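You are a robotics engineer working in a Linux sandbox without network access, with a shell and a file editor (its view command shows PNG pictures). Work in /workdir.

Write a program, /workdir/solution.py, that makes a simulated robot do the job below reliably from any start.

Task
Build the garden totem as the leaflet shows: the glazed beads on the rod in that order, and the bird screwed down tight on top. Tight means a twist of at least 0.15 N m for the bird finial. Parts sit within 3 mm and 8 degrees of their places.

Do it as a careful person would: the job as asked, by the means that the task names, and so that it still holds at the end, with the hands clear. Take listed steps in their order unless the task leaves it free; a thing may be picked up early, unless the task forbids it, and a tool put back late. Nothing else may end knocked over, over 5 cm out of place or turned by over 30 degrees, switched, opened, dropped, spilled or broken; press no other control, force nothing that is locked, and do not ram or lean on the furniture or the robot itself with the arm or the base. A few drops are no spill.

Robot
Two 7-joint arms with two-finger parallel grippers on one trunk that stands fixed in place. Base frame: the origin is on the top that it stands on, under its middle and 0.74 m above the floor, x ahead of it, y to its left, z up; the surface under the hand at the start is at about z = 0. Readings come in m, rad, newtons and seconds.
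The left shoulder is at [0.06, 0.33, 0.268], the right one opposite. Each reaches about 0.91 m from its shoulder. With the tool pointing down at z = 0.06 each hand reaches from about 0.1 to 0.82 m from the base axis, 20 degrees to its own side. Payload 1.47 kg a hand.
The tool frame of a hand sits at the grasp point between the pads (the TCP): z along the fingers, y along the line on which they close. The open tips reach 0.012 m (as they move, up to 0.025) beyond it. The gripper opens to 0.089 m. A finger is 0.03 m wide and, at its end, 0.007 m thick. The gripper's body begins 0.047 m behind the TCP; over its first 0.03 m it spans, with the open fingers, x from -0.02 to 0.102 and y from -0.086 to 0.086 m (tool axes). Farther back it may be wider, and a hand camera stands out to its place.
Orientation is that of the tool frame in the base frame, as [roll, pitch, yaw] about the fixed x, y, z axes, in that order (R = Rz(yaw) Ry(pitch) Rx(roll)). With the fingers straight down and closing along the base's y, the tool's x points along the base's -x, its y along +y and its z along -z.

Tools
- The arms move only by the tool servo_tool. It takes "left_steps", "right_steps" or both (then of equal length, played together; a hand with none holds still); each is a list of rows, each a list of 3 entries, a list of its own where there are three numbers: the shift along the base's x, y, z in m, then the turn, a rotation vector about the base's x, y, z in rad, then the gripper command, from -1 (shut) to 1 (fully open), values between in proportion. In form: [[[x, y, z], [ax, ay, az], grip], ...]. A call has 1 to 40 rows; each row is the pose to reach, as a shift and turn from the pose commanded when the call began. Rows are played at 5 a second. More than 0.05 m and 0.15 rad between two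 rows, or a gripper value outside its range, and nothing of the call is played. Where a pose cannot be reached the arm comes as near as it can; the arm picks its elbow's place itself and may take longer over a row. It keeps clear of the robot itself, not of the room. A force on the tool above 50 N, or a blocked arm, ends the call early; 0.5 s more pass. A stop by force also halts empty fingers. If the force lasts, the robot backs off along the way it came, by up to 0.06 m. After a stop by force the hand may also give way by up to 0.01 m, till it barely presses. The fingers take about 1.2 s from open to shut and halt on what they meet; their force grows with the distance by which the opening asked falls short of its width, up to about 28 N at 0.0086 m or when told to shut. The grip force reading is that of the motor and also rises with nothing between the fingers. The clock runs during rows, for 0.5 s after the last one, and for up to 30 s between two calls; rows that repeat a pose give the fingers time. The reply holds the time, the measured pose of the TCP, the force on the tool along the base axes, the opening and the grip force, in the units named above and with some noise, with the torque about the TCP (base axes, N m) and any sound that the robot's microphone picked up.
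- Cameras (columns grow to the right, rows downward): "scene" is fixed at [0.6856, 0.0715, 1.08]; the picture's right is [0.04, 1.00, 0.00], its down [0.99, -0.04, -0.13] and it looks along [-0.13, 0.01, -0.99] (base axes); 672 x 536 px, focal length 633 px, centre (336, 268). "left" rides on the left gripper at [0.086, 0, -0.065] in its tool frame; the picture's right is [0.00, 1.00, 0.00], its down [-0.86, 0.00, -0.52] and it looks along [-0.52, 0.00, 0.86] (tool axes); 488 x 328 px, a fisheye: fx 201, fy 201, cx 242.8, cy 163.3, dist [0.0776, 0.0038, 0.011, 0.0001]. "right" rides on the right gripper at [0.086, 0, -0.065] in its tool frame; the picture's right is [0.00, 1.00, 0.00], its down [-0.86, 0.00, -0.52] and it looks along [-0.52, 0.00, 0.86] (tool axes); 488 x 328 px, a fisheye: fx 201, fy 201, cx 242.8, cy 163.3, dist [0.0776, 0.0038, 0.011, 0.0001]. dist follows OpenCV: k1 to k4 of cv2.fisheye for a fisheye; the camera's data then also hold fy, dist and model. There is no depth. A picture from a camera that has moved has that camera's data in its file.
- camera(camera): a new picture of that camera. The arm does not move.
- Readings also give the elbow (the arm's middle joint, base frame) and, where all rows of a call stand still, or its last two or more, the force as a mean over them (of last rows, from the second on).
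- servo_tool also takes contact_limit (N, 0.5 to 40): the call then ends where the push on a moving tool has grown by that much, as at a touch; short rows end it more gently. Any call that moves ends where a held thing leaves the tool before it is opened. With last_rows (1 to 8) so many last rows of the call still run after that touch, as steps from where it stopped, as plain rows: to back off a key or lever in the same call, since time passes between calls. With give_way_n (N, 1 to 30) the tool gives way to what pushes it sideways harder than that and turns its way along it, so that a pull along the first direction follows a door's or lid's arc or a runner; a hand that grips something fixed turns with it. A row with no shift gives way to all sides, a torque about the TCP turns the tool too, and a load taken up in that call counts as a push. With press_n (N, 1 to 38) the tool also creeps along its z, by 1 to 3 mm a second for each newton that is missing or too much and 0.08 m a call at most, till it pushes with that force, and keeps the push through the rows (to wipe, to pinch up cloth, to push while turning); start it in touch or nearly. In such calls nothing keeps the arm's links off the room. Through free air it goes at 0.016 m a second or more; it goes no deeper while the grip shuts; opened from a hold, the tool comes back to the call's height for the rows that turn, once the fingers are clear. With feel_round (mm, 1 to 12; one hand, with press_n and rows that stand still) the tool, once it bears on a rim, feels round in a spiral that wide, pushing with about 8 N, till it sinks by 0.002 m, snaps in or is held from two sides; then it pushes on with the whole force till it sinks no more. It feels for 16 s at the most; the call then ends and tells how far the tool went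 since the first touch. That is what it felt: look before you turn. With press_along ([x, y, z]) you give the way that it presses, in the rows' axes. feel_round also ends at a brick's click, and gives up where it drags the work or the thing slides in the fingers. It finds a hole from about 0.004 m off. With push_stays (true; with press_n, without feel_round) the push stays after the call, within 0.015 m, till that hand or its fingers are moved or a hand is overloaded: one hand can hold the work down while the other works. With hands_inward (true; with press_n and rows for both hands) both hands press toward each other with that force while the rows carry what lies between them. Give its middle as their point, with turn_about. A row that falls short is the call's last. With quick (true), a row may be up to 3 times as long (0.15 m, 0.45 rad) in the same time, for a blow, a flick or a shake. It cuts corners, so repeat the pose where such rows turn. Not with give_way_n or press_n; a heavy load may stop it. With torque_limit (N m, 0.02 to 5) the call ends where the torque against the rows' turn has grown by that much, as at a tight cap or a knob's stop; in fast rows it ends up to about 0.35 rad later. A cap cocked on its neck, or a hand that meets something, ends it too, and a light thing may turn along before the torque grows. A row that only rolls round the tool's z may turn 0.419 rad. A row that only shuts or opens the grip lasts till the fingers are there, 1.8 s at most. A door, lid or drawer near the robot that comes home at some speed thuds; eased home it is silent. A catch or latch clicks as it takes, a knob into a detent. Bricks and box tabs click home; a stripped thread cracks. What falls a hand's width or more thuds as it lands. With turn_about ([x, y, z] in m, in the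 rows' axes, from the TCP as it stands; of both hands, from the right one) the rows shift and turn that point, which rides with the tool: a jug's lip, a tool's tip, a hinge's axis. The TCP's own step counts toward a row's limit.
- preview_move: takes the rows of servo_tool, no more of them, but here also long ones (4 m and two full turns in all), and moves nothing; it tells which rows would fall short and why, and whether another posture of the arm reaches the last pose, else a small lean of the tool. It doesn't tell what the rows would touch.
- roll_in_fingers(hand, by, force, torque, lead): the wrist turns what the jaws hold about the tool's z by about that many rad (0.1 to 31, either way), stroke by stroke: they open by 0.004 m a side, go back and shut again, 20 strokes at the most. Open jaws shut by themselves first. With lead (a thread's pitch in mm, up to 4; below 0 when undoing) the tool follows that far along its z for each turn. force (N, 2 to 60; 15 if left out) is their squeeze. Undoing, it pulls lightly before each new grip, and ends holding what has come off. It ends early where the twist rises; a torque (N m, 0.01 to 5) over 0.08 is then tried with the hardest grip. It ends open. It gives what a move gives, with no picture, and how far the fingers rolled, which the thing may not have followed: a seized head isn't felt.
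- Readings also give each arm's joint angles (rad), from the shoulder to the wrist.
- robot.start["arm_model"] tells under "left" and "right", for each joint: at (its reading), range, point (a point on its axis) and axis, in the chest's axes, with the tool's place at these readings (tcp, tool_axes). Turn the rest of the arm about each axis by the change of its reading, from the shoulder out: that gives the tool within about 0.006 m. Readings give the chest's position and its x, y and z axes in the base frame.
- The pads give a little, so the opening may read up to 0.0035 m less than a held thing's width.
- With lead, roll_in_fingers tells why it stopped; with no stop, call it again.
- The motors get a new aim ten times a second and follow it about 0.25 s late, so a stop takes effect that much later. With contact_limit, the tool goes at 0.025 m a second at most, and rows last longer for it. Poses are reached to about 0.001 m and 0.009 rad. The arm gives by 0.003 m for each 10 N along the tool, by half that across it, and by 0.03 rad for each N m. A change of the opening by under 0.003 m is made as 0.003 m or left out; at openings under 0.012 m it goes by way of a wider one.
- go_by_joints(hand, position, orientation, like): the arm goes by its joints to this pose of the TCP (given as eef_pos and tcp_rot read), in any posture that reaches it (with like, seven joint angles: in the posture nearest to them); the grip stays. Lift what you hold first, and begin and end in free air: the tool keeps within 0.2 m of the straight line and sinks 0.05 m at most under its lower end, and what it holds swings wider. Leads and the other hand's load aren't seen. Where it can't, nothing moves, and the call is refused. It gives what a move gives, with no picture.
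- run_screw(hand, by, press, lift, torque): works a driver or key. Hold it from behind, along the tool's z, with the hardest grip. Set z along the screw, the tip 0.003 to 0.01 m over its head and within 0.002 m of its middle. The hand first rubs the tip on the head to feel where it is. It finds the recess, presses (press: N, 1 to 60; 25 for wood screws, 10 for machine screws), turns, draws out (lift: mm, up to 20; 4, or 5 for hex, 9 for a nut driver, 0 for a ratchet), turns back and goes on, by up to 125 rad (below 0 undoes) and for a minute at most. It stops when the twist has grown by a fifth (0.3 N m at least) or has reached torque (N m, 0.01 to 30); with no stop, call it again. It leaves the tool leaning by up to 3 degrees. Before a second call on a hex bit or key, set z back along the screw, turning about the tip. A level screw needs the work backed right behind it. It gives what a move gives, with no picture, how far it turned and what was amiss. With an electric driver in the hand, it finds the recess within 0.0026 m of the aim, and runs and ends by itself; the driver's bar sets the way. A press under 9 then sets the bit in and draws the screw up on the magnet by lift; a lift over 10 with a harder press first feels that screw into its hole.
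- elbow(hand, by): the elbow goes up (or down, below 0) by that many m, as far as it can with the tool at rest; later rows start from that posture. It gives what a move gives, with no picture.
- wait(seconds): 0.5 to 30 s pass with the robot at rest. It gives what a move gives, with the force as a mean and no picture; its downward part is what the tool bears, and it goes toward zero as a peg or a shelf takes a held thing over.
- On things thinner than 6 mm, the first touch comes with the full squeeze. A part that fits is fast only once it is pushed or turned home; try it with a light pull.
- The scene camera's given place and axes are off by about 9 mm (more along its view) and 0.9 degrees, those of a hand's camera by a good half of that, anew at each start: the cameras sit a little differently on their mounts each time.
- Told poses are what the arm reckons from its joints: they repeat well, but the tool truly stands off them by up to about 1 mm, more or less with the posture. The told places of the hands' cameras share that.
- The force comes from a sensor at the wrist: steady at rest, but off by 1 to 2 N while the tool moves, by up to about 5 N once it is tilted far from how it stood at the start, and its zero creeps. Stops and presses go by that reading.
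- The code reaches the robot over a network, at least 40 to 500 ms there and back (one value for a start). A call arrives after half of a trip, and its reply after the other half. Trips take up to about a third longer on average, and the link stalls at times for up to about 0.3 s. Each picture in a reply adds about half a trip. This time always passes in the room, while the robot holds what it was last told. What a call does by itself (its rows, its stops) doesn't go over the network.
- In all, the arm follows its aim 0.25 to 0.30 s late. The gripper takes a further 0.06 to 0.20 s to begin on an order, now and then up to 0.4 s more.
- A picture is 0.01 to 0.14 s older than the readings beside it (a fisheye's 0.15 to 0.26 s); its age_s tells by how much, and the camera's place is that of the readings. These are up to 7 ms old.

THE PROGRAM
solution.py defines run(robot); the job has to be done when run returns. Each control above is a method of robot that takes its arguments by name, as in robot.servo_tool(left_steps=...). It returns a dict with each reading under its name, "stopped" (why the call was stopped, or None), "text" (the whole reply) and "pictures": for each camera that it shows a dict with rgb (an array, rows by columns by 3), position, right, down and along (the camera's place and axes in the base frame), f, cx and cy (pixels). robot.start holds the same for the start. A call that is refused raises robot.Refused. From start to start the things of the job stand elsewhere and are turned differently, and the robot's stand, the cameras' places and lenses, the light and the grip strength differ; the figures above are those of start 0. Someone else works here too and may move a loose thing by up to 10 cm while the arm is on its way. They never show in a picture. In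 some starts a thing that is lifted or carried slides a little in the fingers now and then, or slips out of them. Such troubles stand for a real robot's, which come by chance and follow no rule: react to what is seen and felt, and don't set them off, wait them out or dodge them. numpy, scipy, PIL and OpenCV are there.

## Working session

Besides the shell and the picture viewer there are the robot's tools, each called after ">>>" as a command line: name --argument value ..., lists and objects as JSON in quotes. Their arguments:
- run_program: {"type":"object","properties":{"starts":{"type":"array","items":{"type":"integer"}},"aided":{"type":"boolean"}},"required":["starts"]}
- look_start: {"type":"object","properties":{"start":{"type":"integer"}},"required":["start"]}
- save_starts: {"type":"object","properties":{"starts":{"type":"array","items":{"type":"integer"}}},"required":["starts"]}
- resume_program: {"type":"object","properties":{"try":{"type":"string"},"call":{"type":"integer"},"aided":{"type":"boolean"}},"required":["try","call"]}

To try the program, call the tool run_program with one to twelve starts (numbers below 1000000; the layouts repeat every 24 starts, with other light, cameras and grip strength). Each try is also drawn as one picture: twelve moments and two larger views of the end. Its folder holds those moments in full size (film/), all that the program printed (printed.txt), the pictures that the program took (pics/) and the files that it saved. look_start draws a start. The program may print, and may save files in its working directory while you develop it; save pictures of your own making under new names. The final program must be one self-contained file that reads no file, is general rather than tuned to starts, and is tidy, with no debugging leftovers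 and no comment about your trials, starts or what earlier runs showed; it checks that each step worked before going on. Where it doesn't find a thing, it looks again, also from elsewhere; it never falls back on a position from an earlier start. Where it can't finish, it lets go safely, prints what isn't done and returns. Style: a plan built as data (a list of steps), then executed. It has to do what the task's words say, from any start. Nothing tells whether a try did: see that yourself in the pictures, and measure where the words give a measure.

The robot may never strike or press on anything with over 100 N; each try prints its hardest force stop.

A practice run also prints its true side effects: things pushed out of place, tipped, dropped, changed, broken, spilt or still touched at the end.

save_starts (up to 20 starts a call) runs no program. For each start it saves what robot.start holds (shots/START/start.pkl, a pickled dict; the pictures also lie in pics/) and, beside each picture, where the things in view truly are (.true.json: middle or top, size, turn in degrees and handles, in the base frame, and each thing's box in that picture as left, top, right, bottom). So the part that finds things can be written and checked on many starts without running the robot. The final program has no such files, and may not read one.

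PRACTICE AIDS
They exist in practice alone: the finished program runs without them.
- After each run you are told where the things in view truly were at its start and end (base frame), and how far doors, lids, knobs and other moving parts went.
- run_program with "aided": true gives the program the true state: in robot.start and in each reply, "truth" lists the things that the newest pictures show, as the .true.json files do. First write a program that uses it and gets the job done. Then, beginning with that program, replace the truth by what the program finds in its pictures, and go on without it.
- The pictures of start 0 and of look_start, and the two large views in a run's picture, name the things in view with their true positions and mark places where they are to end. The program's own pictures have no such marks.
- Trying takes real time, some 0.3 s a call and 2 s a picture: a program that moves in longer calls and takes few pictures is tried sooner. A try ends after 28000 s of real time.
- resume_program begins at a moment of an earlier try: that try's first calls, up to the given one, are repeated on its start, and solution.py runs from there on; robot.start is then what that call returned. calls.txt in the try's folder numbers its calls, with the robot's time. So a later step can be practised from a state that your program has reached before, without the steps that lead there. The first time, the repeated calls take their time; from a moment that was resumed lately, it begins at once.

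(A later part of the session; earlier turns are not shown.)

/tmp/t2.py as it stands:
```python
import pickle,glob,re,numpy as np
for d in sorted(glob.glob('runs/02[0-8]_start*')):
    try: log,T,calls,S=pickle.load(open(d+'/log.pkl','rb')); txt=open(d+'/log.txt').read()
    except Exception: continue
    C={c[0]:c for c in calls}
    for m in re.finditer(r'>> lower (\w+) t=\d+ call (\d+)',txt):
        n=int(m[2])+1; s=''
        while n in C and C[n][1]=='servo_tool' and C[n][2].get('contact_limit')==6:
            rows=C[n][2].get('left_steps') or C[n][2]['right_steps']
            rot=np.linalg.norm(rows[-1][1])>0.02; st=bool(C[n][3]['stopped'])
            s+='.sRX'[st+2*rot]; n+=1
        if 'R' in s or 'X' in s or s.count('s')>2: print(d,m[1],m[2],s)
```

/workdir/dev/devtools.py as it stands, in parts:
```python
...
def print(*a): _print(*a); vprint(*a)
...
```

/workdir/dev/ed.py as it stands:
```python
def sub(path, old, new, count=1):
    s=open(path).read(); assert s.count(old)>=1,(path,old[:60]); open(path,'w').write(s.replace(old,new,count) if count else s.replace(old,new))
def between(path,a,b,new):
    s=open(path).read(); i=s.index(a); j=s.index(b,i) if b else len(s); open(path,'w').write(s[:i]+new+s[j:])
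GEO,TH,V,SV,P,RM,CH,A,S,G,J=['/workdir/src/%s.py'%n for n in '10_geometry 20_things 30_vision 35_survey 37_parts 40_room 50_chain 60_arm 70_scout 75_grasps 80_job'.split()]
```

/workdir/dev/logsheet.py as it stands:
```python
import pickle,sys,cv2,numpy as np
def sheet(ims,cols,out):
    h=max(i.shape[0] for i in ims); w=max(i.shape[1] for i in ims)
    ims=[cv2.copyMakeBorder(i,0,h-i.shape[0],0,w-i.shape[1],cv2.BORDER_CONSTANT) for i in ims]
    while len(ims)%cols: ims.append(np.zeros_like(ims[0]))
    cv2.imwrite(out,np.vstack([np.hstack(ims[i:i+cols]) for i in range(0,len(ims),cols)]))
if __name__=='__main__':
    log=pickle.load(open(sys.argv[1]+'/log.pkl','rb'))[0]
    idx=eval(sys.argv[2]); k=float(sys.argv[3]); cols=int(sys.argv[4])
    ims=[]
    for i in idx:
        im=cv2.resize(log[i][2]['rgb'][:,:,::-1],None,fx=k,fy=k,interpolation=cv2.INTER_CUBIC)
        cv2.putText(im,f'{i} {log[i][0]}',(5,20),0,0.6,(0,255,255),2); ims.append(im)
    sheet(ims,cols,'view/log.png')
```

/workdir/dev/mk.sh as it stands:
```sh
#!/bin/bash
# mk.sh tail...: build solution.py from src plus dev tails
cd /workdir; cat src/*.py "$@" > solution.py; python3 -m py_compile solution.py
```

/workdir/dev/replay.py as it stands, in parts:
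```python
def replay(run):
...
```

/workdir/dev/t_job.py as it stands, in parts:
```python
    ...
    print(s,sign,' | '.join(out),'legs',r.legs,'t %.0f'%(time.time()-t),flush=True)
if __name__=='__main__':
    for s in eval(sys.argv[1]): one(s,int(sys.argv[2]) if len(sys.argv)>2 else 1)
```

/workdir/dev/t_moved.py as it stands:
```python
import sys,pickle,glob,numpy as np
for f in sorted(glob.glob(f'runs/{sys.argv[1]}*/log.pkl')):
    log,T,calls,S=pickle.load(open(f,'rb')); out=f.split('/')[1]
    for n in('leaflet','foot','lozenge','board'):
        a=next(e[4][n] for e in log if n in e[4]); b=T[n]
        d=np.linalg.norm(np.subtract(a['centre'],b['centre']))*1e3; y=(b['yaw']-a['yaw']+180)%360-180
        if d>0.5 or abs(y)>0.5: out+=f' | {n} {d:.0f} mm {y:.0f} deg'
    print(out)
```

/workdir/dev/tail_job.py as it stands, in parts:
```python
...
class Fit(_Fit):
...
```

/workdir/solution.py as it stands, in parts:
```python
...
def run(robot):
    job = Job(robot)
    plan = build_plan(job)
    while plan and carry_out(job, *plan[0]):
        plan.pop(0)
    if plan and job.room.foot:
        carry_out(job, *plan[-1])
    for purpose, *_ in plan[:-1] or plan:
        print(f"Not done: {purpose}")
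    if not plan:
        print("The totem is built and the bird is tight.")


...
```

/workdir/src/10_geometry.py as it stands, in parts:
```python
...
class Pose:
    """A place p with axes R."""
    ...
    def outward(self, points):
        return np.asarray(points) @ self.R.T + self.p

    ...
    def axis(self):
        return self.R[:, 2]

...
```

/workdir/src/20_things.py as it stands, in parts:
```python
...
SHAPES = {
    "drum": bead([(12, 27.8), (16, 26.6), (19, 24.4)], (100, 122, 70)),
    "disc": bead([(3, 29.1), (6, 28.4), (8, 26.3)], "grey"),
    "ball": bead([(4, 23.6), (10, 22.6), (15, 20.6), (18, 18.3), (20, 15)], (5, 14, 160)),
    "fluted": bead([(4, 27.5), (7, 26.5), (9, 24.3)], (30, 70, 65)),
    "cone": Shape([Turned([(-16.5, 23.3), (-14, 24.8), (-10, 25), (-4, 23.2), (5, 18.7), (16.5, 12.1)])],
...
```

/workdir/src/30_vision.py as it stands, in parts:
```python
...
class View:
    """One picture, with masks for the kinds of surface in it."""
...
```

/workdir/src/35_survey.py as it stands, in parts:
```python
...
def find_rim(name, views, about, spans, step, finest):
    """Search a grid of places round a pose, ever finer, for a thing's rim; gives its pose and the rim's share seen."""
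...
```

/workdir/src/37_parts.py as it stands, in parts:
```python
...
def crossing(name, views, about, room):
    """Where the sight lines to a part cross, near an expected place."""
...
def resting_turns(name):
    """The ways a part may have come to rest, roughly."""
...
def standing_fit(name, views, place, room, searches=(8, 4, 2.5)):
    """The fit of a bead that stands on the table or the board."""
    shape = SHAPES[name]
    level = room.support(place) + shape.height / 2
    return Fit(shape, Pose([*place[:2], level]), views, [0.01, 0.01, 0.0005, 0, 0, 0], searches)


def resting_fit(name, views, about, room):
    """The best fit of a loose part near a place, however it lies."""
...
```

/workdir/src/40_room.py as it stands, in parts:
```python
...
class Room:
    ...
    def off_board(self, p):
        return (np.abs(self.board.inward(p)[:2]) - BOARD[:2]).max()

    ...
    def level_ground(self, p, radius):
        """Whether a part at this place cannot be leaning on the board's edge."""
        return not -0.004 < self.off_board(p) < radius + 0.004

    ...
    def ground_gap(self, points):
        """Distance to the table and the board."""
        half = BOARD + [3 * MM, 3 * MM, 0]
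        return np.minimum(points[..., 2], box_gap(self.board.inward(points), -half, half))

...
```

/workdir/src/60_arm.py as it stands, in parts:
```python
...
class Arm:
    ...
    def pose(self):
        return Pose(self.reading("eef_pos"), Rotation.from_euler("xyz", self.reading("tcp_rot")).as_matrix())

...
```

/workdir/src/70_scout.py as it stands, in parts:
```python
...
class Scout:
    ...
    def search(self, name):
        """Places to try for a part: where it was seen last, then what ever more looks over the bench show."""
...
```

```bash
cd /workdir && python dev/t_moved.py 031; grep -H "leant\|REFUSED" runs/031*/log.txt | cut -c1-260; for s in 195 197; do echo == $s; grep -n "Trouble" -B14 -A12 runs/031_start$s/log.txt | cut -c1-190; done
```

```text
031_start192
031_start193 | foot 1 mm 0 deg
031_start194 | foot 1 mm 0 deg
031_start195 | foot 1 mm 0 deg
031_start196 | foot 1 mm 0 deg
031_start197 | foot 1 mm 0 deg
031_start198 | foot 1 mm 0 deg
031_start199 | foot 1 mm 0 deg
031_start200 | foot 1 mm 0 deg
031_start201 | foot 1 mm 0 deg
031_start202 | foot 1 mm 0 deg
031_start203 | foot 1 mm 0 deg
runs/031_start192/log.txt:## [76] go_by_joints REFUSED it found no way there; nothing moved [ 2.39 -0.86 -1.76  1.54  0.02  1.58  1.4 ]
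runs/031_start193/log.txt:## [295] go_by_joints REFUSED it found no way there; nothing moved [ 1.41 -0.01 -0.78  1.82 -0.01  1.33  1.94]
runs/031_start195/log.txt:## [101] go_by_joints REFUSED it found no way there; nothing moved [-0.72  1.17  1.1   1.03  0.26  1.87 -1.83]
runs/031_start196/log.txt:## [49] go_by_joints REFUSED it found no way there; nothing moved [ 0.87  0.51 -0.52  1.79  0.7   0.89  1.54]
runs/031_start197/log.txt:## [61] go_by_joints REFUSED it found no way there; nothing moved [ 0.87  0.28 -0.49  1.63  0.83  1.44  1.25]
runs/031_start197/log.txt:## [231] go_by_joints REFUSED it found no way there; nothing moved [ 1.41  0.44 -0.7   2.02  0.41  0.56 -0.05]
runs/031_start198/log.txt:## [242] go_by_joints REFUSED it found no way there; nothing moved [ 1.82  0.08 -1.24  1.82  0.08  1.3   1.61]
runs/031_start199/log.txt:## [121] go_by_joints REFUSED it found no way there; nothing moved [ 0.85  0.25 -0.49  1.69  0.82  1.43  1.21]
runs/031_start199/log.txt:## [235] go_by_joints REFUSED it found no way there; nothing moved [ 1.76  0.02 -1.21  2.1  -0.15  0.8   0.81]
runs/031_start199/log.txt:## [316] go_by_joints REFUSED it found no way there; nothing moved [ 0.61  0.17 -0.34  2.1   1.42  1.43 -2.25]
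runs/031_start199/log.txt:## [346] go_by_joints REFUSED it found no way there; nothing moved [ 0.9   0.59 -0.37  1.64  1.04  0.89  1.76]
runs/031_start199/log.txt:## [362] go_by_joints REFUSED it found no way there; nothing moved [ 1.96  0.07 -1.36  1.66  0.18  1.23 -0.94]
runs/031_start199/log.txt:## [363] go_by_joints REFUSED it found no way there; nothing moved [ 1.96  0.07 -1.36  1.66  0.18  1.23 -0.94]
runs/031_start203/log.txt:## [63] go_by_joints REFUSED it found no way there; nothing moved [ 1.16 -0.04 -0.07  2.   -0.67  1.46 -1.09]
runs/031_start203/log.txt:## [106] go_by_joints REFUSED it found no way there; nothing moved [ 1.39 -0.   -0.96  1.97  0.52  1.1   1.32]
runs/031_start203/log.txt:## [146] go_by_joints REFUSED it found no way there; nothing moved [ 1.61  0.28 -0.74  1.6   0.23  1.35 -1.91]
== 195
121-## slid disc take disc call 99 [ 1.8 -0.8 -3.2] tilt -108
122->> set_on_rod disc t=173 call 99
123-   [100] go_by l t=175.1 p=[0.772, 0.3125, 0.194] F=[0.7, -0.9, -1.5] T=[0.02, 0.06, -0.06] gap=0.058 g=20.0 [-0.24  1.1   0.1   0.61  0.67  1.52  0.94] dq=0.02 
124-## slid disc set_on_rod disc call 100 [ 1.6 -0.1 -3.8] tilt -95
125-## [101] go_by_joints REFUSED it found no way there; nothing moved [-0.72  1.17  1.1   1.03  0.26  1.87 -1.83]
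126-   [101] go_by l t=177.8 p=[0.688, 0.2747, 0.1865] F=[0.9, -0.8, -1.1] T=[0.01, 0.08, -0.16] gap=0.058 g=20.1 [-0.48  1.13  0.58  0.82  0.48  1.7  -0.45] dq=0.02 
127-## slid disc set_on_rod disc call 101 [ 2.2  0.1 -3.8] tilt -11
128-   [102] go_by l t=180.1 p=[0.5984, 0.2495, 0.2664] F=[1.9, -1.4, -0.9] T=[0.02, 0.09, -0.34] gap=0.058 g=20.8 [-0.72  1.16  1.08  1.02  0.28  1.88 -1.84] dq=0.02 
129-## slid disc set_on_rod disc call 102 [ 2.2  0.  -3.9] tilt 109
130-   [103] servo l t=181.2 p=[0.5986, 0.2496, 0.2666] F=[1.6, -1.5, -0.8] T=[0.05, 0.08, -0.32] gap=0.058 g=20.5   
131-   [104] pic 23 left set_on_rod disc
132-## foot True left q 0.56 err [1.1 0.1 0. ] kept [ 0.6 -0.4  0. ]
133-   [105] servo l t=184.7 p=[0.5743, 0.2093, 0.2463] F=[1.3, -1.0, -0.4] T=[0.04, 0.07, -0.28] gap=0.0575 g=19.9   stopped in row 4 (left hand): the force on the tool changed by as much a
134-## slid disc set_on_rod disc call 105 [ 2.5 -0.4 -3.3] tilt 103
135:Trouble in the step 'put the disc bead on the rod': the left hand was stopped in row 4 (left hand): the force on the tool changed by as much as was asked; the commanded pose now lies on 
136-   [106] servo l t=186.5 p=[0.5743, 0.2092, 0.2463] F=[1.4, -1.4, -0.4] T=[0.09, 0.04, -0.31] gap=0.0575 g=20.1   
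137-   [107] servo l t=190.4 p=[0.598, 0.2496, 0.2655] F=[1.6, -1.2, -0.6] T=[0.06, 0.06, -0.3] gap=0.0575 g=19.1   
138-## slid disc  call 107 [ 3.2 -0.9 -3.4] tilt 97
139->> put_down disc t=190 call 107
140-   [108] go_by l t=195.0 p=[0.5302, 0.1855, 0.3617] F=[0.9, -1.2, 0.3] T=[0.18, 0.01, -0.19] gap=0.0575 g=18.5 [-0.62  0.76  1.04  1.13  0.26  1.96 -1.33] dq=0.02 
141-## slid disc put_down disc call 108 [ 3.2 -0.1 -4. ] tilt 39
142-   [109] go_by l t=197.8 p=[0.3594, 0.1126, 0.1366] F=[-0.2, 0.6, 0.1] T=[-0.12, -0.03, 0.0] gap=0.0575 g=19.3 [-0.02  0.31  0.88  2.06 -0.45  1.48 -0.21] dq=0.00 
143-## slid disc put_down disc call 109 [ 2.8 -0.6 -3.5] tilt -97
144-   [110] servo l t=200.6 p=[0.3599, 0.1132, 0.0921] F=[-0.1, 0.6, 0.5] T=[-0.15, -0.03, 0.0] gap=0.0575 g=19.4   
145-   [111] servo l t=205.5 p=[0.3592, 0.113, 0.0552] F=[-0.3, 0.9, 0.5] T=[-0.19, -0.06, -0.02] gap=0.0575 g=19.7   
146-   [112] servo l t=207.1 p=[0.3593, 0.113, 0.0552] F=[-0.3, 0.8, 1.0] T=[-0.17, -0.05, -0.02] gap=0.0725 g=0.0   
147-   [113] servo l t=211.5 p=[0.3591, 0.1126, 0.137] F=[-0.3, 0.8, 0.8] T=[-0.16, -0.05, -0.01] gap=0.0725 g=0.1   
== 197
111-   [93] servo r t=172.8 p=[0.6222, -0.291, 0.1161] F=[-0.2, 1.1, 0.8] T=[-0.16, -0.06, 0.04] gap=0.0889 g=0.0   
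112-   [94] pic 21 right locate disc
113-   [95] go_by r t=175.9 p=[0.5928, -0.2429, 0.1164] F=[-1.1, 0.0, -0.2] T=[-0.01, -0.15, 0.05] gap=0.0889 g=0.2 [ 2.58 -0.69 -2.11  1.77 -0.91  1.29 -0.77] dq=0.06 
114-   [96] servo r t=177.0 p=[0.5928, -0.2431, 0.1163] F=[-1.0, -0.2, -0.3] T=[0.01, -0.15, 0.06] gap=0.0889 g=0.1   
115-   [97] pic 22 right locate disc
116-## locate disc [ 0.5851 -0.2814  0.0213] err [1.1 0.6 1.3] tilt 0 0
117->> take disc t=177 call 97
118-   [98] go_by r t=181.4 p=[0.5871, -0.2833, 0.1157] F=[0.8, 2.4, 1.4] T=[-0.37, 0.02, 0.2] gap=0.0889 g=0.0 [ 2.43 -1.03 -2.15  1.32 -0.25  1.59  1.  ] dq=0.03 
119-   [99] servo r t=183.1 p=[0.5872, -0.2835, 0.1158] F=[0.8, 2.5, 1.5] T=[-0.4, 0.01, 0.21] gap=0.072 g=0.1   
120-   [100] servo r t=184.1 p=[0.5872, -0.2835, 0.1158] F=[0.8, 2.5, 1.6] T=[-0.39, 0.01, 0.21] gap=0.072 g=0.0   
121-   [101] pic 23 right take disc
122-## grasp disc right [9.  0.7] cost 2.7 prefit q 0.89 [1.1 0.6 1.3]
123-   [102] servo r t=188.3 p=[0.5868, -0.2831, 0.0402] F=[0.9, 2.6, 1.6] T=[-0.41, 0.01, 0.22] gap=0.072 g=0.0   
124-   [103] servo r t=190.6 p=[0.5875, -0.2821, 0.0417] F=[2.0, 3.2, 4.8] T=[-0.37, 0.0, 0.22] gap=0.0 g=17.9   
125:Trouble in the step 'put the disc bead on the rod': the fingers did not close on the disc as expected
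126-   [104] servo r t=192.8 p=[0.5867, -0.2826, 0.0404] F=[0.8, 2.5, 1.6] T=[-0.38, 0.0, 0.2] gap=0.0728 g=0.0   
127-   [105] servo r t=196.9 p=[0.5872, -0.2835, 0.1161] F=[0.9, 2.4, 1.6] T=[-0.38, 0.02, 0.21] gap=0.0728 g=0.0   
128->> locate disc t=197 call 105
129-   [106] go_by r t=198.2 p=[0.6231, -0.2969, 0.1108] F=[-0.1, 1.1, 1.1] T=[-0.18, -0.06, 0.03] gap=0.0728 g=0.1 [ 2.51 -0.92 -2.16  1.39 -0.56  1.46  0.76] dq=0.03 
130-   [107] servo r t=199.3 p=[0.6231, -0.2972, 0.1108] F=[0.0, 1.1, 0.8] T=[-0.17, -0.02, 0.04] gap=0.0728 g=0.0   
131-   [108] pic 24 right locate disc
132-   [109] go_by r t=202.5 p=[0.532, -0.2175, 0.116] F=[-0.8, -0.8, -0.8] T=[0.08, -0.13, 0.06] gap=0.0728 g=0.0 [ 2.43 -0.45 -2.    2.12 -0.86  1.03 -1.03] dq=0.07 
133-   [110] servo r t=203.5 p=[0.5318, -0.2173, 0.1165] F=[-0.9, -0.4, -0.1] T=[0.05, -0.13, 0.05] gap=0.0728 g=0.1   
134-   [111] pic 25 right locate disc
135-## locate disc [ 0.5391 -0.2509  0.0216] err [1.1 1.1 1.6] tilt 0 0
136->> take disc t=204 call 111
137-   [112] go_by r t=207.0 p=[0.5407, -0.2486, 0.1157] F=[-2.1, 2.1, 1.2] T=[-0.16, -0.31, 0.28] gap=0.0728 g=0.1 [ 2.86 -0.94 -2.19  1.36 -0.82  1.92 -0.06] dq=0.05 
```

```bash
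cd /workdir && for s in 192 199 202 203; do echo == $s; grep -n "Trouble" -B9 runs/031_start$s/log.txt | cut -c1-250; done
```

```text
== 192
65-   [57] pic 16 left take drum
66-## grasp drum left [1.   0.87] cost 1.0 prefit q 0.78 [ 0.6 -0.9  0.7]
67-   [58] servo l t=107.7 p=[0.6128, 0.2401, 0.0409] F=[-0.3, 0.1, 0.0] T=[0.01, -0.01, 0.02] gap=0.0699 g=0.1   
68-   [59] servo l t=109.6 p=[0.6126, 0.2398, 0.041] F=[0.1, 0.5, 0.4] T=[0.02, -0.02, 0.03] gap=0.0564 g=27.5   
69-## gap drum 0.8 miss [0.2 0.3 0.4]
70-   [60] servo l t=111.7 p=[0.6128, 0.2361, 0.0768] F=[-0.6, -0.3, -0.1] T=[0.05, -0.06, 0.03] gap=0.036 g=1.6   stopped in row 2 (left hand): the held thing left the tool; the commanded pose is now the measured one
71-## slid drum take drum call 60 [17.3  0.7 32.5] tilt -1
72-   [61] servo l t=114.3 p=[0.6138, 0.2333, 0.115] F=[-0.4, 0.1, -0.1] T=[0.01, -0.03, 0.02] gap=0.0 g=22.2   
73-## slid drum take drum call 61 [37.7  0.6 64.9] tilt -0
74:Trouble in the step 'put the drum bead on the rod': the drum has slipped out of the fingers
== 199
120-   [99] pic 21 right take disc
121-## grasp disc right [8.  0.7] cost 2.4 prefit q 0.94 [ 0.6 -0.5  1.7]
122-   [100] servo r t=198.9 p=[0.5865, -0.0879, 0.041] F=[0.0, 0.3, 0.1] T=[-0.05, -0.02, 0.02] gap=0.072 g=0.0   
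123-   [101] servo r t=200.9 p=[0.5865, -0.0878, 0.0412] F=[0.0, 0.3, 0.4] T=[-0.06, -0.03, 0.01] gap=0.0595 g=27.4   
124-## gap disc 1.3 miss [-0.5  0.   0.2]
125-   [102] servo r t=204.0 p=[0.5869, -0.0876, 0.097] F=[0.0, 0.0, 0.0] T=[0.0, -0.01, 0.0] gap=0.0348 g=1.6   stopped in row 3 (right hand): the held thing left the tool; the commanded pose is now the measured one
126-## slid disc take disc call 102 [37.8 -1.1 43.3] tilt -0
127-   [103] servo r t=206.0 p=[0.5871, -0.0877, 0.1159] F=[-0.3, -0.2, 0.0] T=[0.02, -0.04, -0.03] gap=0.0 g=17.7   
128-## slid disc take disc call 103 [50.  -1.  57.8] tilt -0
129:Trouble in the step 'put the disc bead on the rod': the disc has slipped out of the fingers
--
329-   [253] pic 42 right take cone
330-## grasp cone right [7.   0.58] cost 3.2 prefit q 0.91 [ 0.1 -0.1  0.9]
331-   [254] servo r t=540.0 p=[0.4874, -0.0696, 0.0421] F=[0.0, 0.0, 0.0] T=[0.0, 0.0, 0.0] gap=0.064 g=0.0   
332-   [255] servo r t=542.1 p=[0.4873, -0.0696, 0.0423] F=[0.0, -0.1, 0.4] T=[-0.01, 0.03, 0.0] gap=0.0499 g=26.9   
333-## gap cone -0.1 miss [-0.   0.3  0.7]
334-   [256] servo r t=544.2 p=[0.4878, -0.07, 0.0782] F=[0.2, 0.1, 0.3] T=[-0.02, 0.01, 0.0] gap=0.0328 g=0.7   stopped in row 2 (right hand): the held thing left the tool; the commanded pose is now the measured one
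335-## slid cone take cone call 256 [18.8 -0.6 31.6] tilt -0
336-   [257] servo r t=547.0 p=[0.4872, -0.0702, 0.1163] F=[0.1, -0.1, -0.3] T=[0.04, 0.01, 0.0] gap=0.0 g=17.0   
337-## slid cone take cone call 257 [39.5 -1.2 63.7] tilt -0
338:Trouble in the step 'put the cone bead on the rod': the cone has slipped out of the fingers
== 202
380-   [296] pic 49 right take bird
381-## grasp bird right [4.71 0.  ] cost 4.6 prefit q 0.84 [0.2 0.4 1.3]
382-   [297] servo r t=618.2 p=[0.2693, 0.3147, 0.036] F=[-0.2, -0.3, -0.3] T=[0.07, -0.04, 0.01] gap=0.0428 g=0.0   
383-   [298] servo r t=620.2 p=[0.2692, 0.3147, 0.0361] F=[-0.5, 0.1, -0.3] T=[0.04, -0.01, 0.01] gap=0.0308 g=27.6   
384-## gap bird 1.8 miss [ 0.1  0.1 -0.1]
385-   [299] servo r t=621.9 p=[0.2674, 0.3064, 0.0614] F=[-0.1, 0.0, -0.4] T=[0.04, -0.02, 0.0] gap=0.0 g=12.6   stopped in row 2 (right hand): the held thing left the tool; the commanded pose is now the measured one
386-## slid bird take bird call 299 [ 2.2 -2.4 27.4] tilt 2
387-   [300] servo r t=625.1 p=[0.2631, 0.2902, 0.1064] F=[-0.2, -0.2, -0.6] T=[0.06, -0.03, 0.0] gap=0.0 g=22.7   
388-## slid bird take bird call 300 [ 3.8 -1.3 75.4] tilt 2
389:Trouble in the step 'screw the bird down tight': the bird has slipped out of the fingers
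== 203
242-   [186] pic 34 left take fluted
243-## grasp fluted left [5.   0.58] cost 2.3 prefit q 0.49 [0.  0.3 0.4]
244-   [187] servo l t=357.0 p=[0.4836, 0.3918, 0.0411] F=[-0.1, -0.2, 0.0] T=[0.06, 0.01, 0.02] gap=0.0694 g=0.0   
245-   [188] servo l t=358.9 p=[0.4837, 0.3918, 0.0413] F=[-0.3, -0.1, 0.4] T=[0.01, 0.01, 0.01] gap=0.0531 g=23.6   
246-## gap fluted -1.9 miss [-0.1  0.1 -0.1]
247-   [189] servo l t=361.4 p=[0.4834, 0.3918, 0.0899] F=[0.3, 0.0, -0.5] T=[0.06, 0.05, 0.04] gap=0.0166 g=1.7   stopped in row 3 (left hand): the held thing left the tool; the commanded pose is now the measured one
248-## slid fluted take fluted call 189 [-22.   43.3  86.9] tilt 180
249-   [190] servo l t=363.6 p=[0.4838, 0.3915, 0.1171] F=[0.1, 0.1, 0.0] T=[0.02, 0.05, 0.02] gap=0.0 g=18.3   
250-## slid fluted take fluted call 190 [ -7.6  44.  109.8] tilt 180
251:Trouble in the step 'put the fluted bead on the rod': the fluted has slipped out of the fingers
```

```bash
cd /workdir && sed -n 108,121p runs/031_start195/log.txt | cut -c1-190; cat > /tmp/t5.py <<'E'
import glob,re,sys
import numpy as np
rows=[]
for f in sorted(glob.glob('runs/02[3-8]*/log.txt')+glob.glob('runs/03[1-9]*/log.txt')):
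    L=open(f).read().split('\n')
    for i,l in enumerate(L):
        m=re.match(r'## grasp (\w+) (\w+) (.*) cost ([\d.]+) prefit q ([\d.]+) \[(.*)\]',l)
        if not m or m[1]!=sys.argv[1]: continue
        nxt=[x for x in L[i+1:i+7]]
        sv=[x for x in nxt if 'servo' in x]
        if len(sv)<2: continue
        g=re.search(r'p=\[.*?, .*?, (.*?)\] F=\[.*?, .*?, (.*?)\].*gap=([\d.]+) g=([\d.]+)',sv[1]); g0=re.search(r'p=\[.*?, .*?, (.*?)\] F=\[.*?, .*?, (.*?)\]',sv[0])
        sl=[x[x.index('['):] for x in nxt if x.startswith('## slid')][:1]
        print(f[5:17],m[3][:14].ljust(14),'c',m[4],'err',m[6].ljust(16),'z',g0[1],'dF %.1f'%(float(g[2])-float(g0[2])),'gap',g[3],'g',g[4],*sl,'T' if any(x.startswith('Trouble') for x in nxt) else '')
E
python /tmp/t5.py disc
```

```text
   [91] servo l t=157.5 p=[0.8106, 0.3729, 0.116] F=[-0.1, -0.3, -0.4] T=[0.04, -0.03, 0.0] gap=0.0693 g=0.1   
   [92] pic 21 left locate disc
## locate disc [0.8446 0.3386 0.0186] err [ 2.6 -2.4 -1.4] tilt 71 0
>> take disc t=158 call 92
   [93] go_by l t=160.2 p=[0.8449, 0.3381, 0.1147] F=[-0.3, -0.8, -1.2] T=[0.01, -0.12, 0.07] gap=0.0693 g=0.0 [ 0.03  1.07 -0.3   0.92  0.9   0.94  1.84] dq=0.01 
   [94] servo l t=161.4 p=[0.8443, 0.3389, 0.1149] F=[-0.2, -0.3, -0.8] T=[0.0, -0.07, 0.02] gap=0.0725 g=0.0   
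   [95] servo l t=162.5 p=[0.8444, 0.3389, 0.115] F=[-0.2, -0.6, -0.7] T=[0.04, -0.07, 0.04] gap=0.0725 g=0.0   
   [96] pic 22 left take disc
## grasp disc left [24.   -1.31] cost 3.9 prefit q 0.64 [ 2.6 -2.4 -1.4]
   [97] servo l t=166.8 p=[0.8439, 0.3382, 0.0388] F=[-0.2, -0.2, -0.7] T=[0.0, -0.07, 0.02] gap=0.0725 g=0.2   
   [98] servo l t=168.8 p=[0.8442, 0.3387, 0.0396] F=[0.1, -0.3, -1.0] T=[0.0, -0.08, 0.01] gap=0.058 g=21.0   
## gap disc -0.2 miss [-0.1 -0.1  0. ]
   [99] servo l t=172.9 p=[0.8447, 0.3386, 0.1143] F=[0.0, -0.2, -1.6] T=[-0.02, -0.06, 0.0] gap=0.058 g=21.0   
## slid disc take disc call 99 [ 1.8 -0.8 -3.2] tilt -108
024_start103 [7.  0.7]      c 2.4 err  0.3 -0.6  1.1   z 0.041 dF -0.1 gap 0.0592 g 27.4 
024_start37/ [0.  0.7]      c 0.9 err 0.5 0.5 0.8      z 0.0311 dF 0.6 gap 0.0595 g 22.8 
024_start40/ [20.  0.]      c 1.3 err -0.1 -1.1  0.5   z 0.0373 dF -0.4 gap 0.0592 g 27.4 
024_start40/ [14.   0.7]    c 3.5 err  0.9  0.1 -0.1   z 0.0388 dF 0.4 gap 0.0592 g 27.5 
024_start62/ [15.    0.45]  c 2.6 err  1.4 -1.2  0.1   z 0.0398 dF 0.2 gap 0.0596 g 22.9 
024_start62/ [20.   0.7]    c 3.0 err  0.4 -0.6  0.6   z 0.0394 dF 0.5 gap 0.0571 g 22.2 
024_start82/ [15.  0.]      c 1.2 err  0.5 -0.4  0.7   z 0.0378 dF 0.3 gap 0.0587 g 27.3 
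024_start82/ [15.   0.7]    c 5.3 err 0.5 0.  0.4      z 0.0389 dF 0.0 gap 0.0576 g 28.3 
024_start96/ [10.   0.7]    c 3.1 err 0.1 1.  0.6      z 0.0511 dF 0.0 gap 0.0722 g 0.0 T
024_start96/ [9.  0.7]      c 3.0 err -1.   0.7  0.9   z 0.0407 dF 0.4 gap 0.0585 g 24.5 
025_start122 [18.   0.7]    c 3.6 err  1.9 -2.   1.2   z 0.0375 dF 0.3 gap 0.06 g 27.8 [ 2.1  1.8 -0.8] tilt 7 
025_start124 [22.   0.7]    c 1.3 err 0.1 0.  1.4      z 0.0354 dF 0.0 gap 0.058 g 27.2 
025_start126 [7.  0.7]      c 2.7 err -0.3 -0.   1.2   z 0.0408 dF 0.1 gap 0.0593 g 24.5 
025_start129 [22.   0.7]    c 1.9 err -0.1  0.1  0.5   z 0.0353 dF 0.0 gap 0.058 g 27.0 
025_start131 [0.  0.7]      c 2.0 err 0.3 3.8 2.2      z 0.0414 dF 1.0 gap 0.0576 g 27.1 [2.5 0.6 1.4] tilt -12 
025_start132 [17.   0.7]    c 3.0 err -0.4 -1.3  0.7   z 0.0399 dF 0.1 gap 0.0597 g 26.8 
025_start135 [17.    0.26]  c 2.0 err 0.8 0.7 0.5      z 0.0386 dF 0.1 gap 0.0571 g 26.9 
025_start135 [5.  0.7]      c 3.1 err 1.  0.2 0.4      z 0.0392 dF -0.3 gap 0.058 g 27.4 
025_start137 [8.  0.7]      c 2.9 err -0.3  1.2  0.8   z 0.0395 dF 0.5 gap 0.0573 g 22.9 
025_start138 [9.  0.7]      c 3.5 err -0.   1.4  0.1   z 0.0388 dF 0.1 gap 0.0595 g 20.7 
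025_start139 [22.   0.7]    c 1.9 err -0.3 -0.6 -0.1   z 0.0344 dF 0.0 gap 0.0566 g 27.3 
025_start141 [12.  0.]      c 1.6 err  0.4 -0.3  0.1   z 0.0459 dF -0.2 gap 0.072 g 0.1 T
025_start141 [20.  0.]      c 1.5 err -0.4 -0.5  0.3   z 0.0366 dF 0.2 gap 0.0596 g 27.3 
025_start141 [6.  0.7]      c 3.6 err  0.9 -0.1  0.1   z 0.0393 dF 0.1 gap 0.0596 g 27.4 
025_start142 [10.   0.7]    c 2.4 err 0.5 0.  3.6      z 0.0409 dF 0.1 gap 0.0588 g 27.0 [2.2 0.3 2.2] tilt -0 
026_start144 [12.   0.7]    c 2.8 err -0.1  0.   1.1   z 0.0402 dF 0.3 gap 0.0568 g 27.2 
026_start145 [9.  0.7]      c 3.4 err  0.7 -0.3  0.    z 0.0395 dF 0.4 gap 0.0587 g 26.7 
026_start147 [21.   0.7]    c 3.2 err 1.9 0.7 0.3      z 0.0393 dF 0.0 gap 0.0585 g 27.3 
026_start149 [8.  0.7]      c 3.0 err  0.9 -0.2  1.    z 0.0401 dF 0.2 gap 0.0587 g 27.3 
026_start151 [8.  0.7]      c 3.1 err -0.4 -0.1  0.4   z 0.0392 dF 0.5 gap 0.0596 g 26.9 
026_start152 [7.  0.7]      c 3.1 err -0.1  0.5  0.5   z 0.0398 dF 0.2 gap 0.0592 g 27.1 
026_start154 [11.  0.]      c 1.2 err  0.1 -0.3  1.7   z 0.0366 dF 0.0 gap 0.0 g 22.9 T
026_start154 [10.   0.7]    c 2.4 err -0.2  0.   1.7   z 0.0409 dF 0.4 gap 0.0592 g 27.1 
026_start157 [1.  0.7]      c 1.2 err  0.2  0.3 -0.4   z 0.0338 dF 0.3 gap 0.0566 g 22.8 
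026_start158 [13.    0.58]  c 2.0 err  0.2 -0.4  1.4   z 0.0414 dF 0.4 gap 0.0592 g 27.2 
026_start158 [20.   0.7]    c 2.8 err -1.7 -0.3  1.    z 0.0397 dF 0.1 gap 0.0588 g 27.3 
026_start160 [20.  0.]      c 1.7 err 0.7 0.  0.9      z 0.0353 dF 0.2 gap 0.0591 g 26.8 
026_start160 [18.   0.7]    c 3.2 err  1.2  0.  -0.2   z 0.0407 dF 0.2 gap 0.0596 g 27.5 
026_start164 [0.   0.87]    c 0.8 err -0.7  0.5  0.8   z 0.0305 dF 0.2 gap 0.0588 g 21.4 
026_start167 [21.   0.7]    c 1.9 err  1.5 -0.5  2.2   z 0.0338 dF 0.3 gap 0.0578 g 24.7 [ 0.7 -0.5  1.5] tilt 4 
028_start141 [14.  0.]      c 1.7 err  0.4 -0.3  0.9   z 0.0354 dF 0.0 gap 0.0568 g 27.5 
028_start141 [6.  0.7]      c 5.9 err  0.6 -0.8  0.7   z 0.0403 dF 0.1 gap 0.0575 g 27.3 
028_start170 [22.   0.7]    c 2.2 err  1.1 -0.2  1.2   z 0.0366 dF 0.1 gap 0.0595 g 25.1 
028_start172 [22.   0.7]    c 1.5 err -0.2  0.6  1.    z 0.0355 dF -0.2 gap 0.0581 g 26.7 
028_start174 [17.   0.7]    c 2.7 err -0.4 -1.   1.1   z 0.0403 dF 0.6 gap 0.0592 g 27.5 
028_start177 [22.   0.7]    c 2.0 err 0.4 0.5 0.2      z 0.0347 dF 0.2 gap 0.0579 g 27.7 
028_start179 [6.  0.7]      c 2.8 err  0.2 -0.7  1.1   z 0.0411 dF 2.3 gap 0.0592 g 22.9 
028_start180 [17.   0.7]    c 3.0 err -0.  -0.4  0.7   z 0.0396 dF 0.2 gap 0.0597 g 27.8 
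028_start183 [17.    0.26]  c 1.6 err 1.8 0.5 1.1      z 0.0401 dF 0.3 gap 0.0576 g 27.4 
028_start183 [5.  0.7]      c 3.4 err  1.4  0.9 -0.1   z 0.0398 dF -0.2 gap 0.058 g 27.1 
028_start185 [7.  0.7]      c 2.8 err 0.1 0.  0.8      z 0.0397 dF 0.4 gap 0.0592 g 27.3 [17.  -0.5 20.7] tilt -0 
028_start185 [8.  0.7]      c 2.9 err  0.1 -0.3  0.9   z 0.0399 dF 0.2 gap 0.0571 g 27.3 
028_start186 [4.  0.7]      c 2.9 err  0.2 -0.3  0.8   z 0.0406 dF 0.1 gap 0.0592 g 27.3 
028_start187 [23.   0.7]    c 1.4 err  1.2 -1.4  1.    z 0.0359 dF 0.0 gap 0.0593 g 27.6 
028_start190 [5.  0.7]      c 2.9 err  0.9 -0.   0.7   z 0.0399 dF 0.1 gap 0.0592 g 27.2 
028_start190 [12.   0.7]    c 3.3 err  0.8 -0.1  1.1   z 0.0405 dF 0.3 gap 0.058 g 26.8 
031_start192 [12.   0.7]    c 2.7 err 0.5 0.  1.2      z 0.0406 dF 0.2 gap 0.0568 g 27.0 
031_start193 [9.  0.7]      c 3.1 err 0.2 0.  0.7      z 0.0398 dF 0.3 gap 0.0588 g 27.3 
031_start194 [22.   0.7]    c 2.0 err  0.7 -0.4  1.    z 0.0354 dF 0.1 gap 0.0592 g 20.4 
031_start195 [24.   -1.31]  c 3.9 err  2.6 -2.4 -1.4   z 0.0388 dF -0.3 gap 0.058 g 21.0 [ 1.8 -0.8 -3.2] tilt -108 
031_start195 [5.  0.7]      c 2.8 err  0.8 -0.4  1.    z 0.0393 dF 0.2 gap 0.0568 g 20.2 
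031_start196 [22.   0.7]    c 1.2 err  2.6 -1.3  2.3   z 0.0371 dF 0.2 gap 0.0576 g 27.5 [ 1.5 -0.3  2.9] tilt 5 
031_start197 [9.  0.7]      c 2.7 err 1.1 0.6 1.3      z 0.0402 dF 3.2 gap 0.0 g 17.9 T
031_start197 [15.   0.7]    c 3.3 err 1.1 1.1 1.6      z 0.0415 dF 0.5 gap 0.0585 g 23.3 
031_start198 [7.  0.7]      c 2.7 err -0.  -1.2  1.2   z 0.0405 dF 0.1 gap 0.0592 g 27.3 
031_start199 [8.  0.7]      c 2.4 err  0.6 -0.5  1.7   z 0.041 dF 0.3 gap 0.0595 g 27.4 [37.8 -1.1 43.3] tilt -0 
031_start199 [8.  0.7]      c 2.5 err 0.1 0.2 1.6      z 0.041 dF 0.3 gap 0.0595 g 27.2 
031_start200 [7.  0.7]      c 3.0 err -0.8  0.2  0.6   z 0.04 dF 0.3 gap 0.0597 g 26.7 
031_start201 [19.   0.7]    c 2.4 err 1.7 1.  3.4      z 0.038 dF 0.2 gap 0.0583 g 27.3 [ 4.7 -0.3  1.9] tilt 2 
031_start202 [8. 0.]        c 1.6 err  0.7 -0.2  0.9   z 0.0354 dF 0.3 gap 0.0583 g 27.4 
031_start202 [15.   0.7]    c 5.0 err  0.5 -0.9  1.2   z 0.0407 dF 0.6 gap 0.0587 g 27.7 
031_start203 [8.  0.7]      c 2.4 err -0.5 -0.7  1.7   z 0.0405 dF 0.4 gap 0.0579 g 23.4 
```

```bash
cd /workdir && cat dev/t2.py; cat dev/replay.py; grep -h "## locate" runs/02[3-8]*/log.txt runs/031*/log.txt | python -c "
import sys,re
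import numpy as np
n=0
for l in sys.stdin:
    m=re.match(r'## locate (\w+) \[(.*?)\] err \[(.*?)\] tilt (\d+) (\S+)',l)
    if not m: continue
    n+=1
    e=np.array(m[3].split(),float); t=float(m[4]); T=float(m[5]) if m[5]!='None' else t
    f=lambda a:min(a,180-a) if m[1] not in('bird','cone') else a
    if np.linalg.norm(e)>4 or abs(f(t)-f(T))>8: print(l.strip())
print(n)"
```

```text
import sys; exec(open('dev/lib.py').read()); exec(open('dev/fake.py').read())
log,T,calls,S=pickle.load(open(f'/workdir/runs/{sys.argv[1]}/log.pkl','rb'))
room=true_room(log[5][4]); r,A=fake_arms(S,room); room.leaflet_doubt=0
print(log[5][4]['leaflet'])
prev={}
for n,name,k,rep in calls:
    if name=='camera': continue
    h=k.get('hand') or ('left' if 'left_steps' in k else 'right'); a=A[h=='right']; q=np.array(rep[h+'_joint angles'])
    qs=np.linspace(prev.get(h,q),q,15); prev[h]=q
    p,R,b=a.balls(qs); g=room.leaflet_gap(b)-LINK_BALLS[:,4]
    pts=p[:,None]+np.vstack([HAND_POINTS,finger_points(rep[h+'_finger_gap'])])@R.transpose(0,2,1); gh=room.leaflet_gap(pts)
    if min(g.min(),gh.min())<float(sys.argv[2]): print(n,name,h,'links %.0f (ball %d)'%(g.min()*1e3,g.min(0).argmin()),'hand %.0f (pt %d)'%(gh.min()*1e3,gh.min(0).argmin()))
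def replay(run):
    "room and calibrated cameras from a run's logged pictures"
    log,T,calls,S=pickle.load(open(f'/workdir/runs/{run}/log.pkl','rb'))
    S=dict(S,pictures={e[1]:e[2] for e in log[:3]}); room=Room(); r,A=fake_arms(S,room); sc=Scout(r,room,A); sc.find_bench()
    cams={a.name:a.camera for a in A}; cams['scene']=sc.scene; cal=[]
    for a in A:
        vs=[View(e[2],a.camera) for e in log if e[0]=='cal' and e[1]==a.name]; it=iter(vs); sc.look=lambda *k:next(it); sc.calibrate(a); cal+=vs
    del sc.look
    return log,room,cams,cal,sc
## locate disc [ 0.4943 -0.1962  0.0222] err [0.3 3.8 2.2] tilt 12 0
## locate barrel [ 0.4707 -0.1137  0.0267] err [-1.3 -0.7  1.7] tilt 16 0
## locate ball [0.6209 0.0708 0.0332] err [0.9 0.8 1.2] tilt 11 0
## locate ball [ 0.4486 -0.3204  0.0337] err [0.6 1.6 1.7] tilt 10 0
## locate disc [0.8446 0.3386 0.0186] err [ 2.6 -2.4 -1.4] tilt 71 0
## locate ball [ 0.5925 -0.1532  0.034 ] err [-0.5  0.8  2. ] tilt 13 0
447
```

```bash
cd /workdir && python - <<'E'
exec(open('dev/ed.py').read())
between(P,'def resting_fit','def fit_mount','''def resting_fit(name, views, about, room):
    """The best fit of a loose part near a place, however it lies. A fit that sinks into the ground counts for less."""
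    def merit(fit):
        return fit.quality * (1 if room.ground_gap(fit.pose.outward(shape.points)).min() > -0.007 else 0.5)

    shape, place = SHAPES[name], crossing(name, views, about, room)
    spreads = [0.01, 0.01, 0.01, 0.3, 0.3, 0.3 if name == "bird" else 0]
    rough = sorted((Fit(shape, Pose(place, R), views, spreads, (9, 5)) for R in resting_turns(name)), key=merit)
    best = max((Fit(shape, fit.pose, views, spreads, (5, 3, 2.5)) for fit in rough[-3:]), key=merit)
    if name != "bird":
        standing = standing_fit(name, views, best.pose.p, room)
        upright = room.level_ground(best.pose.p, shape.radius) and abs(best.pose.axis[2]) > 0.8
        if standing.quality > (0.75 if upright else 0.97) * merit(best):
            return standing
    return best


''')
E
cat > dev/t_loc.py <<'E'
import sys; exec(open('dev/lib.py').read()); exec(open('dev/fake.py').read()); exec(open('dev/replay.py').read())
from multiprocessing import Pool
def one(run):
    try: log,room,cams,cal,sc=replay(run)
    except Exception as e: return [f'{run} ERR {e!r}'],0
    room.board=find_rim("board",cal,room.board,(0.04,0.02,0.04),0.01,0.004)[0]
    out=[];n=0
    for i,e in enumerate(log[:-1]):
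        if e[0].startswith('locate') and log[i-1][0]==e[0] and log[i+1][0]!=e[0] and e[1]!='scene' and log[i-1][1]!='scene':
            name=e[0].split()[1]; t=e[4][name]; vs=[View(x[2],cams[x[1]]) for x in log[i-1:i+1]]
            fit=resting_fit(name,vs,np.array(t['centre'])+[.004,-.003,0],room); n+=1
            f=lambda a:min(a,180-a) if name not in('bird','cone') else a
            err=(fit.pose.p-t['centre'])*1e3; g=room.ground_gap(fit.pose.outward(fit.shape.points)).min()*1e3
            if np.linalg.norm(err)>4 or abs(f(np.degrees(fit.pose.tilt))-f(t['tilt']))>7 or fit.worst<.4 or g<-4:
                out.append(f"{run} {i} {name} err {err} tilt {np.degrees(fit.pose.tilt):.0f} true {t['tilt']} q {fit.quality:.2f} w {fit.worst:.2f} ground {g:.1f} off {room.off_board(fit.pose.p)*1e3:.0f}")
    return out,n
if __name__=='__main__':
    runs=[f.split('/')[1] for a in sys.argv[1:] for f in sorted(glob.glob(f'runs/{a}*/log.pkl'))]; N=0
    with Pool(2) as p:
        for o,n in p.imap(one,runs):
            N+=n
            for l in o: print(l,flush=True)
    print(N)
E
time OMP_NUM_THREADS=1 python dev/t_loc.py 025 026 028 031
```

```text
025_start131 21 disc err [-0.8   2.19  0.05] tilt 0 true 0 q 0.47 w 0.38 ground 0.0 off -21
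025_start131 42 barrel err [-0.64 -0.14  1.97] tilt 107 true 0 q 0.64 w 0.57 ground -3.6 off -106
025_start141 20 disc err [ 0.35 -0.4   0.62] tilt 0 true 0 q 0.60 w 0.39 ground 0.6 off -19
028_start180 49 bird err [ 1.22  1.38 -0.43] tilt 103 true 102 q 0.74 w 0.66 ground -5.2 off 27
031_start203 25 ball err [-0.45  0.76  1.96] tilt 13 true 0 q 0.72 w 0.65 ground -0.9 off -3
384
real	2m43.116s
user	5m14.282s
sys	0m5.021s
```

```bash
cd /workdir && python - <<'E'
exec(open('dev/ed.py').read())
sub(J,'if plan and job.room.foot:','if plan and job.room.leaflet:')
E
dev/mk.sh && python - <<'E'
import ast,re,collections
s=open('solution.py').read(); t=ast.parse(s)
print('lines',s.count('\n'),'long',[i+1 for i,l in enumerate(s.split('\n')) if len(l)>120],'trailing',[i+1 for i,l in enumerate(s.split('\n')) if l!=l.rstrip()])
names=set()
for n in ast.walk(t):
    if isinstance(n,(ast.FunctionDef,ast.ClassDef)): names.add(n.name)
    if isinstance(n,ast.Name) and isinstance(n.ctx,ast.Store): names.add(n.id)
    if isinstance(n,ast.Attribute) and isinstance(n.ctx,ast.Store): names.add(n.attr)
    if isinstance(n,ast.arg): names.add(n.arg)
    if isinstance(n,ast.alias): names.add((n.asname or n.name))
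use=collections.Counter(n.id if isinstance(n,ast.Name) else n.attr for n in ast.walk(t) if isinstance(n,(ast.Name,ast.Attribute)) and isinstance(n.ctx,ast.Load))
print('unused',[n for n in names if not use[n] and not n.startswith('_')])
for f in ast.walk(t):
    if isinstance(f,ast.FunctionDef):
        st={n.id for n in ast.walk(f) if isinstance(n,ast.Name) and isinstance(n.ctx,ast.Store)}|{a.arg for a in f.args.args}
        ld={n.id for n in ast.walk(f) if isinstance(n,ast.Name) and isinstance(n.ctx,ast.Load)}
        if st-ld-{'_','self'}: print(f.name,st-ld-{'_'})
print(re.findall(r'.*(?:open\(|truth|pickle|print\(|trial|TODO|debug).*',s))
E
cp solution.py dev/final_v1.py
```

```text
lines 1893 long [] trailing []
unused ['run']
['            print(f"Trouble in the step \'{purpose}\': {trouble}")', '        print(f"Not done: {purpose}")', '        print("The totem is built and the bird is tight.")']
```

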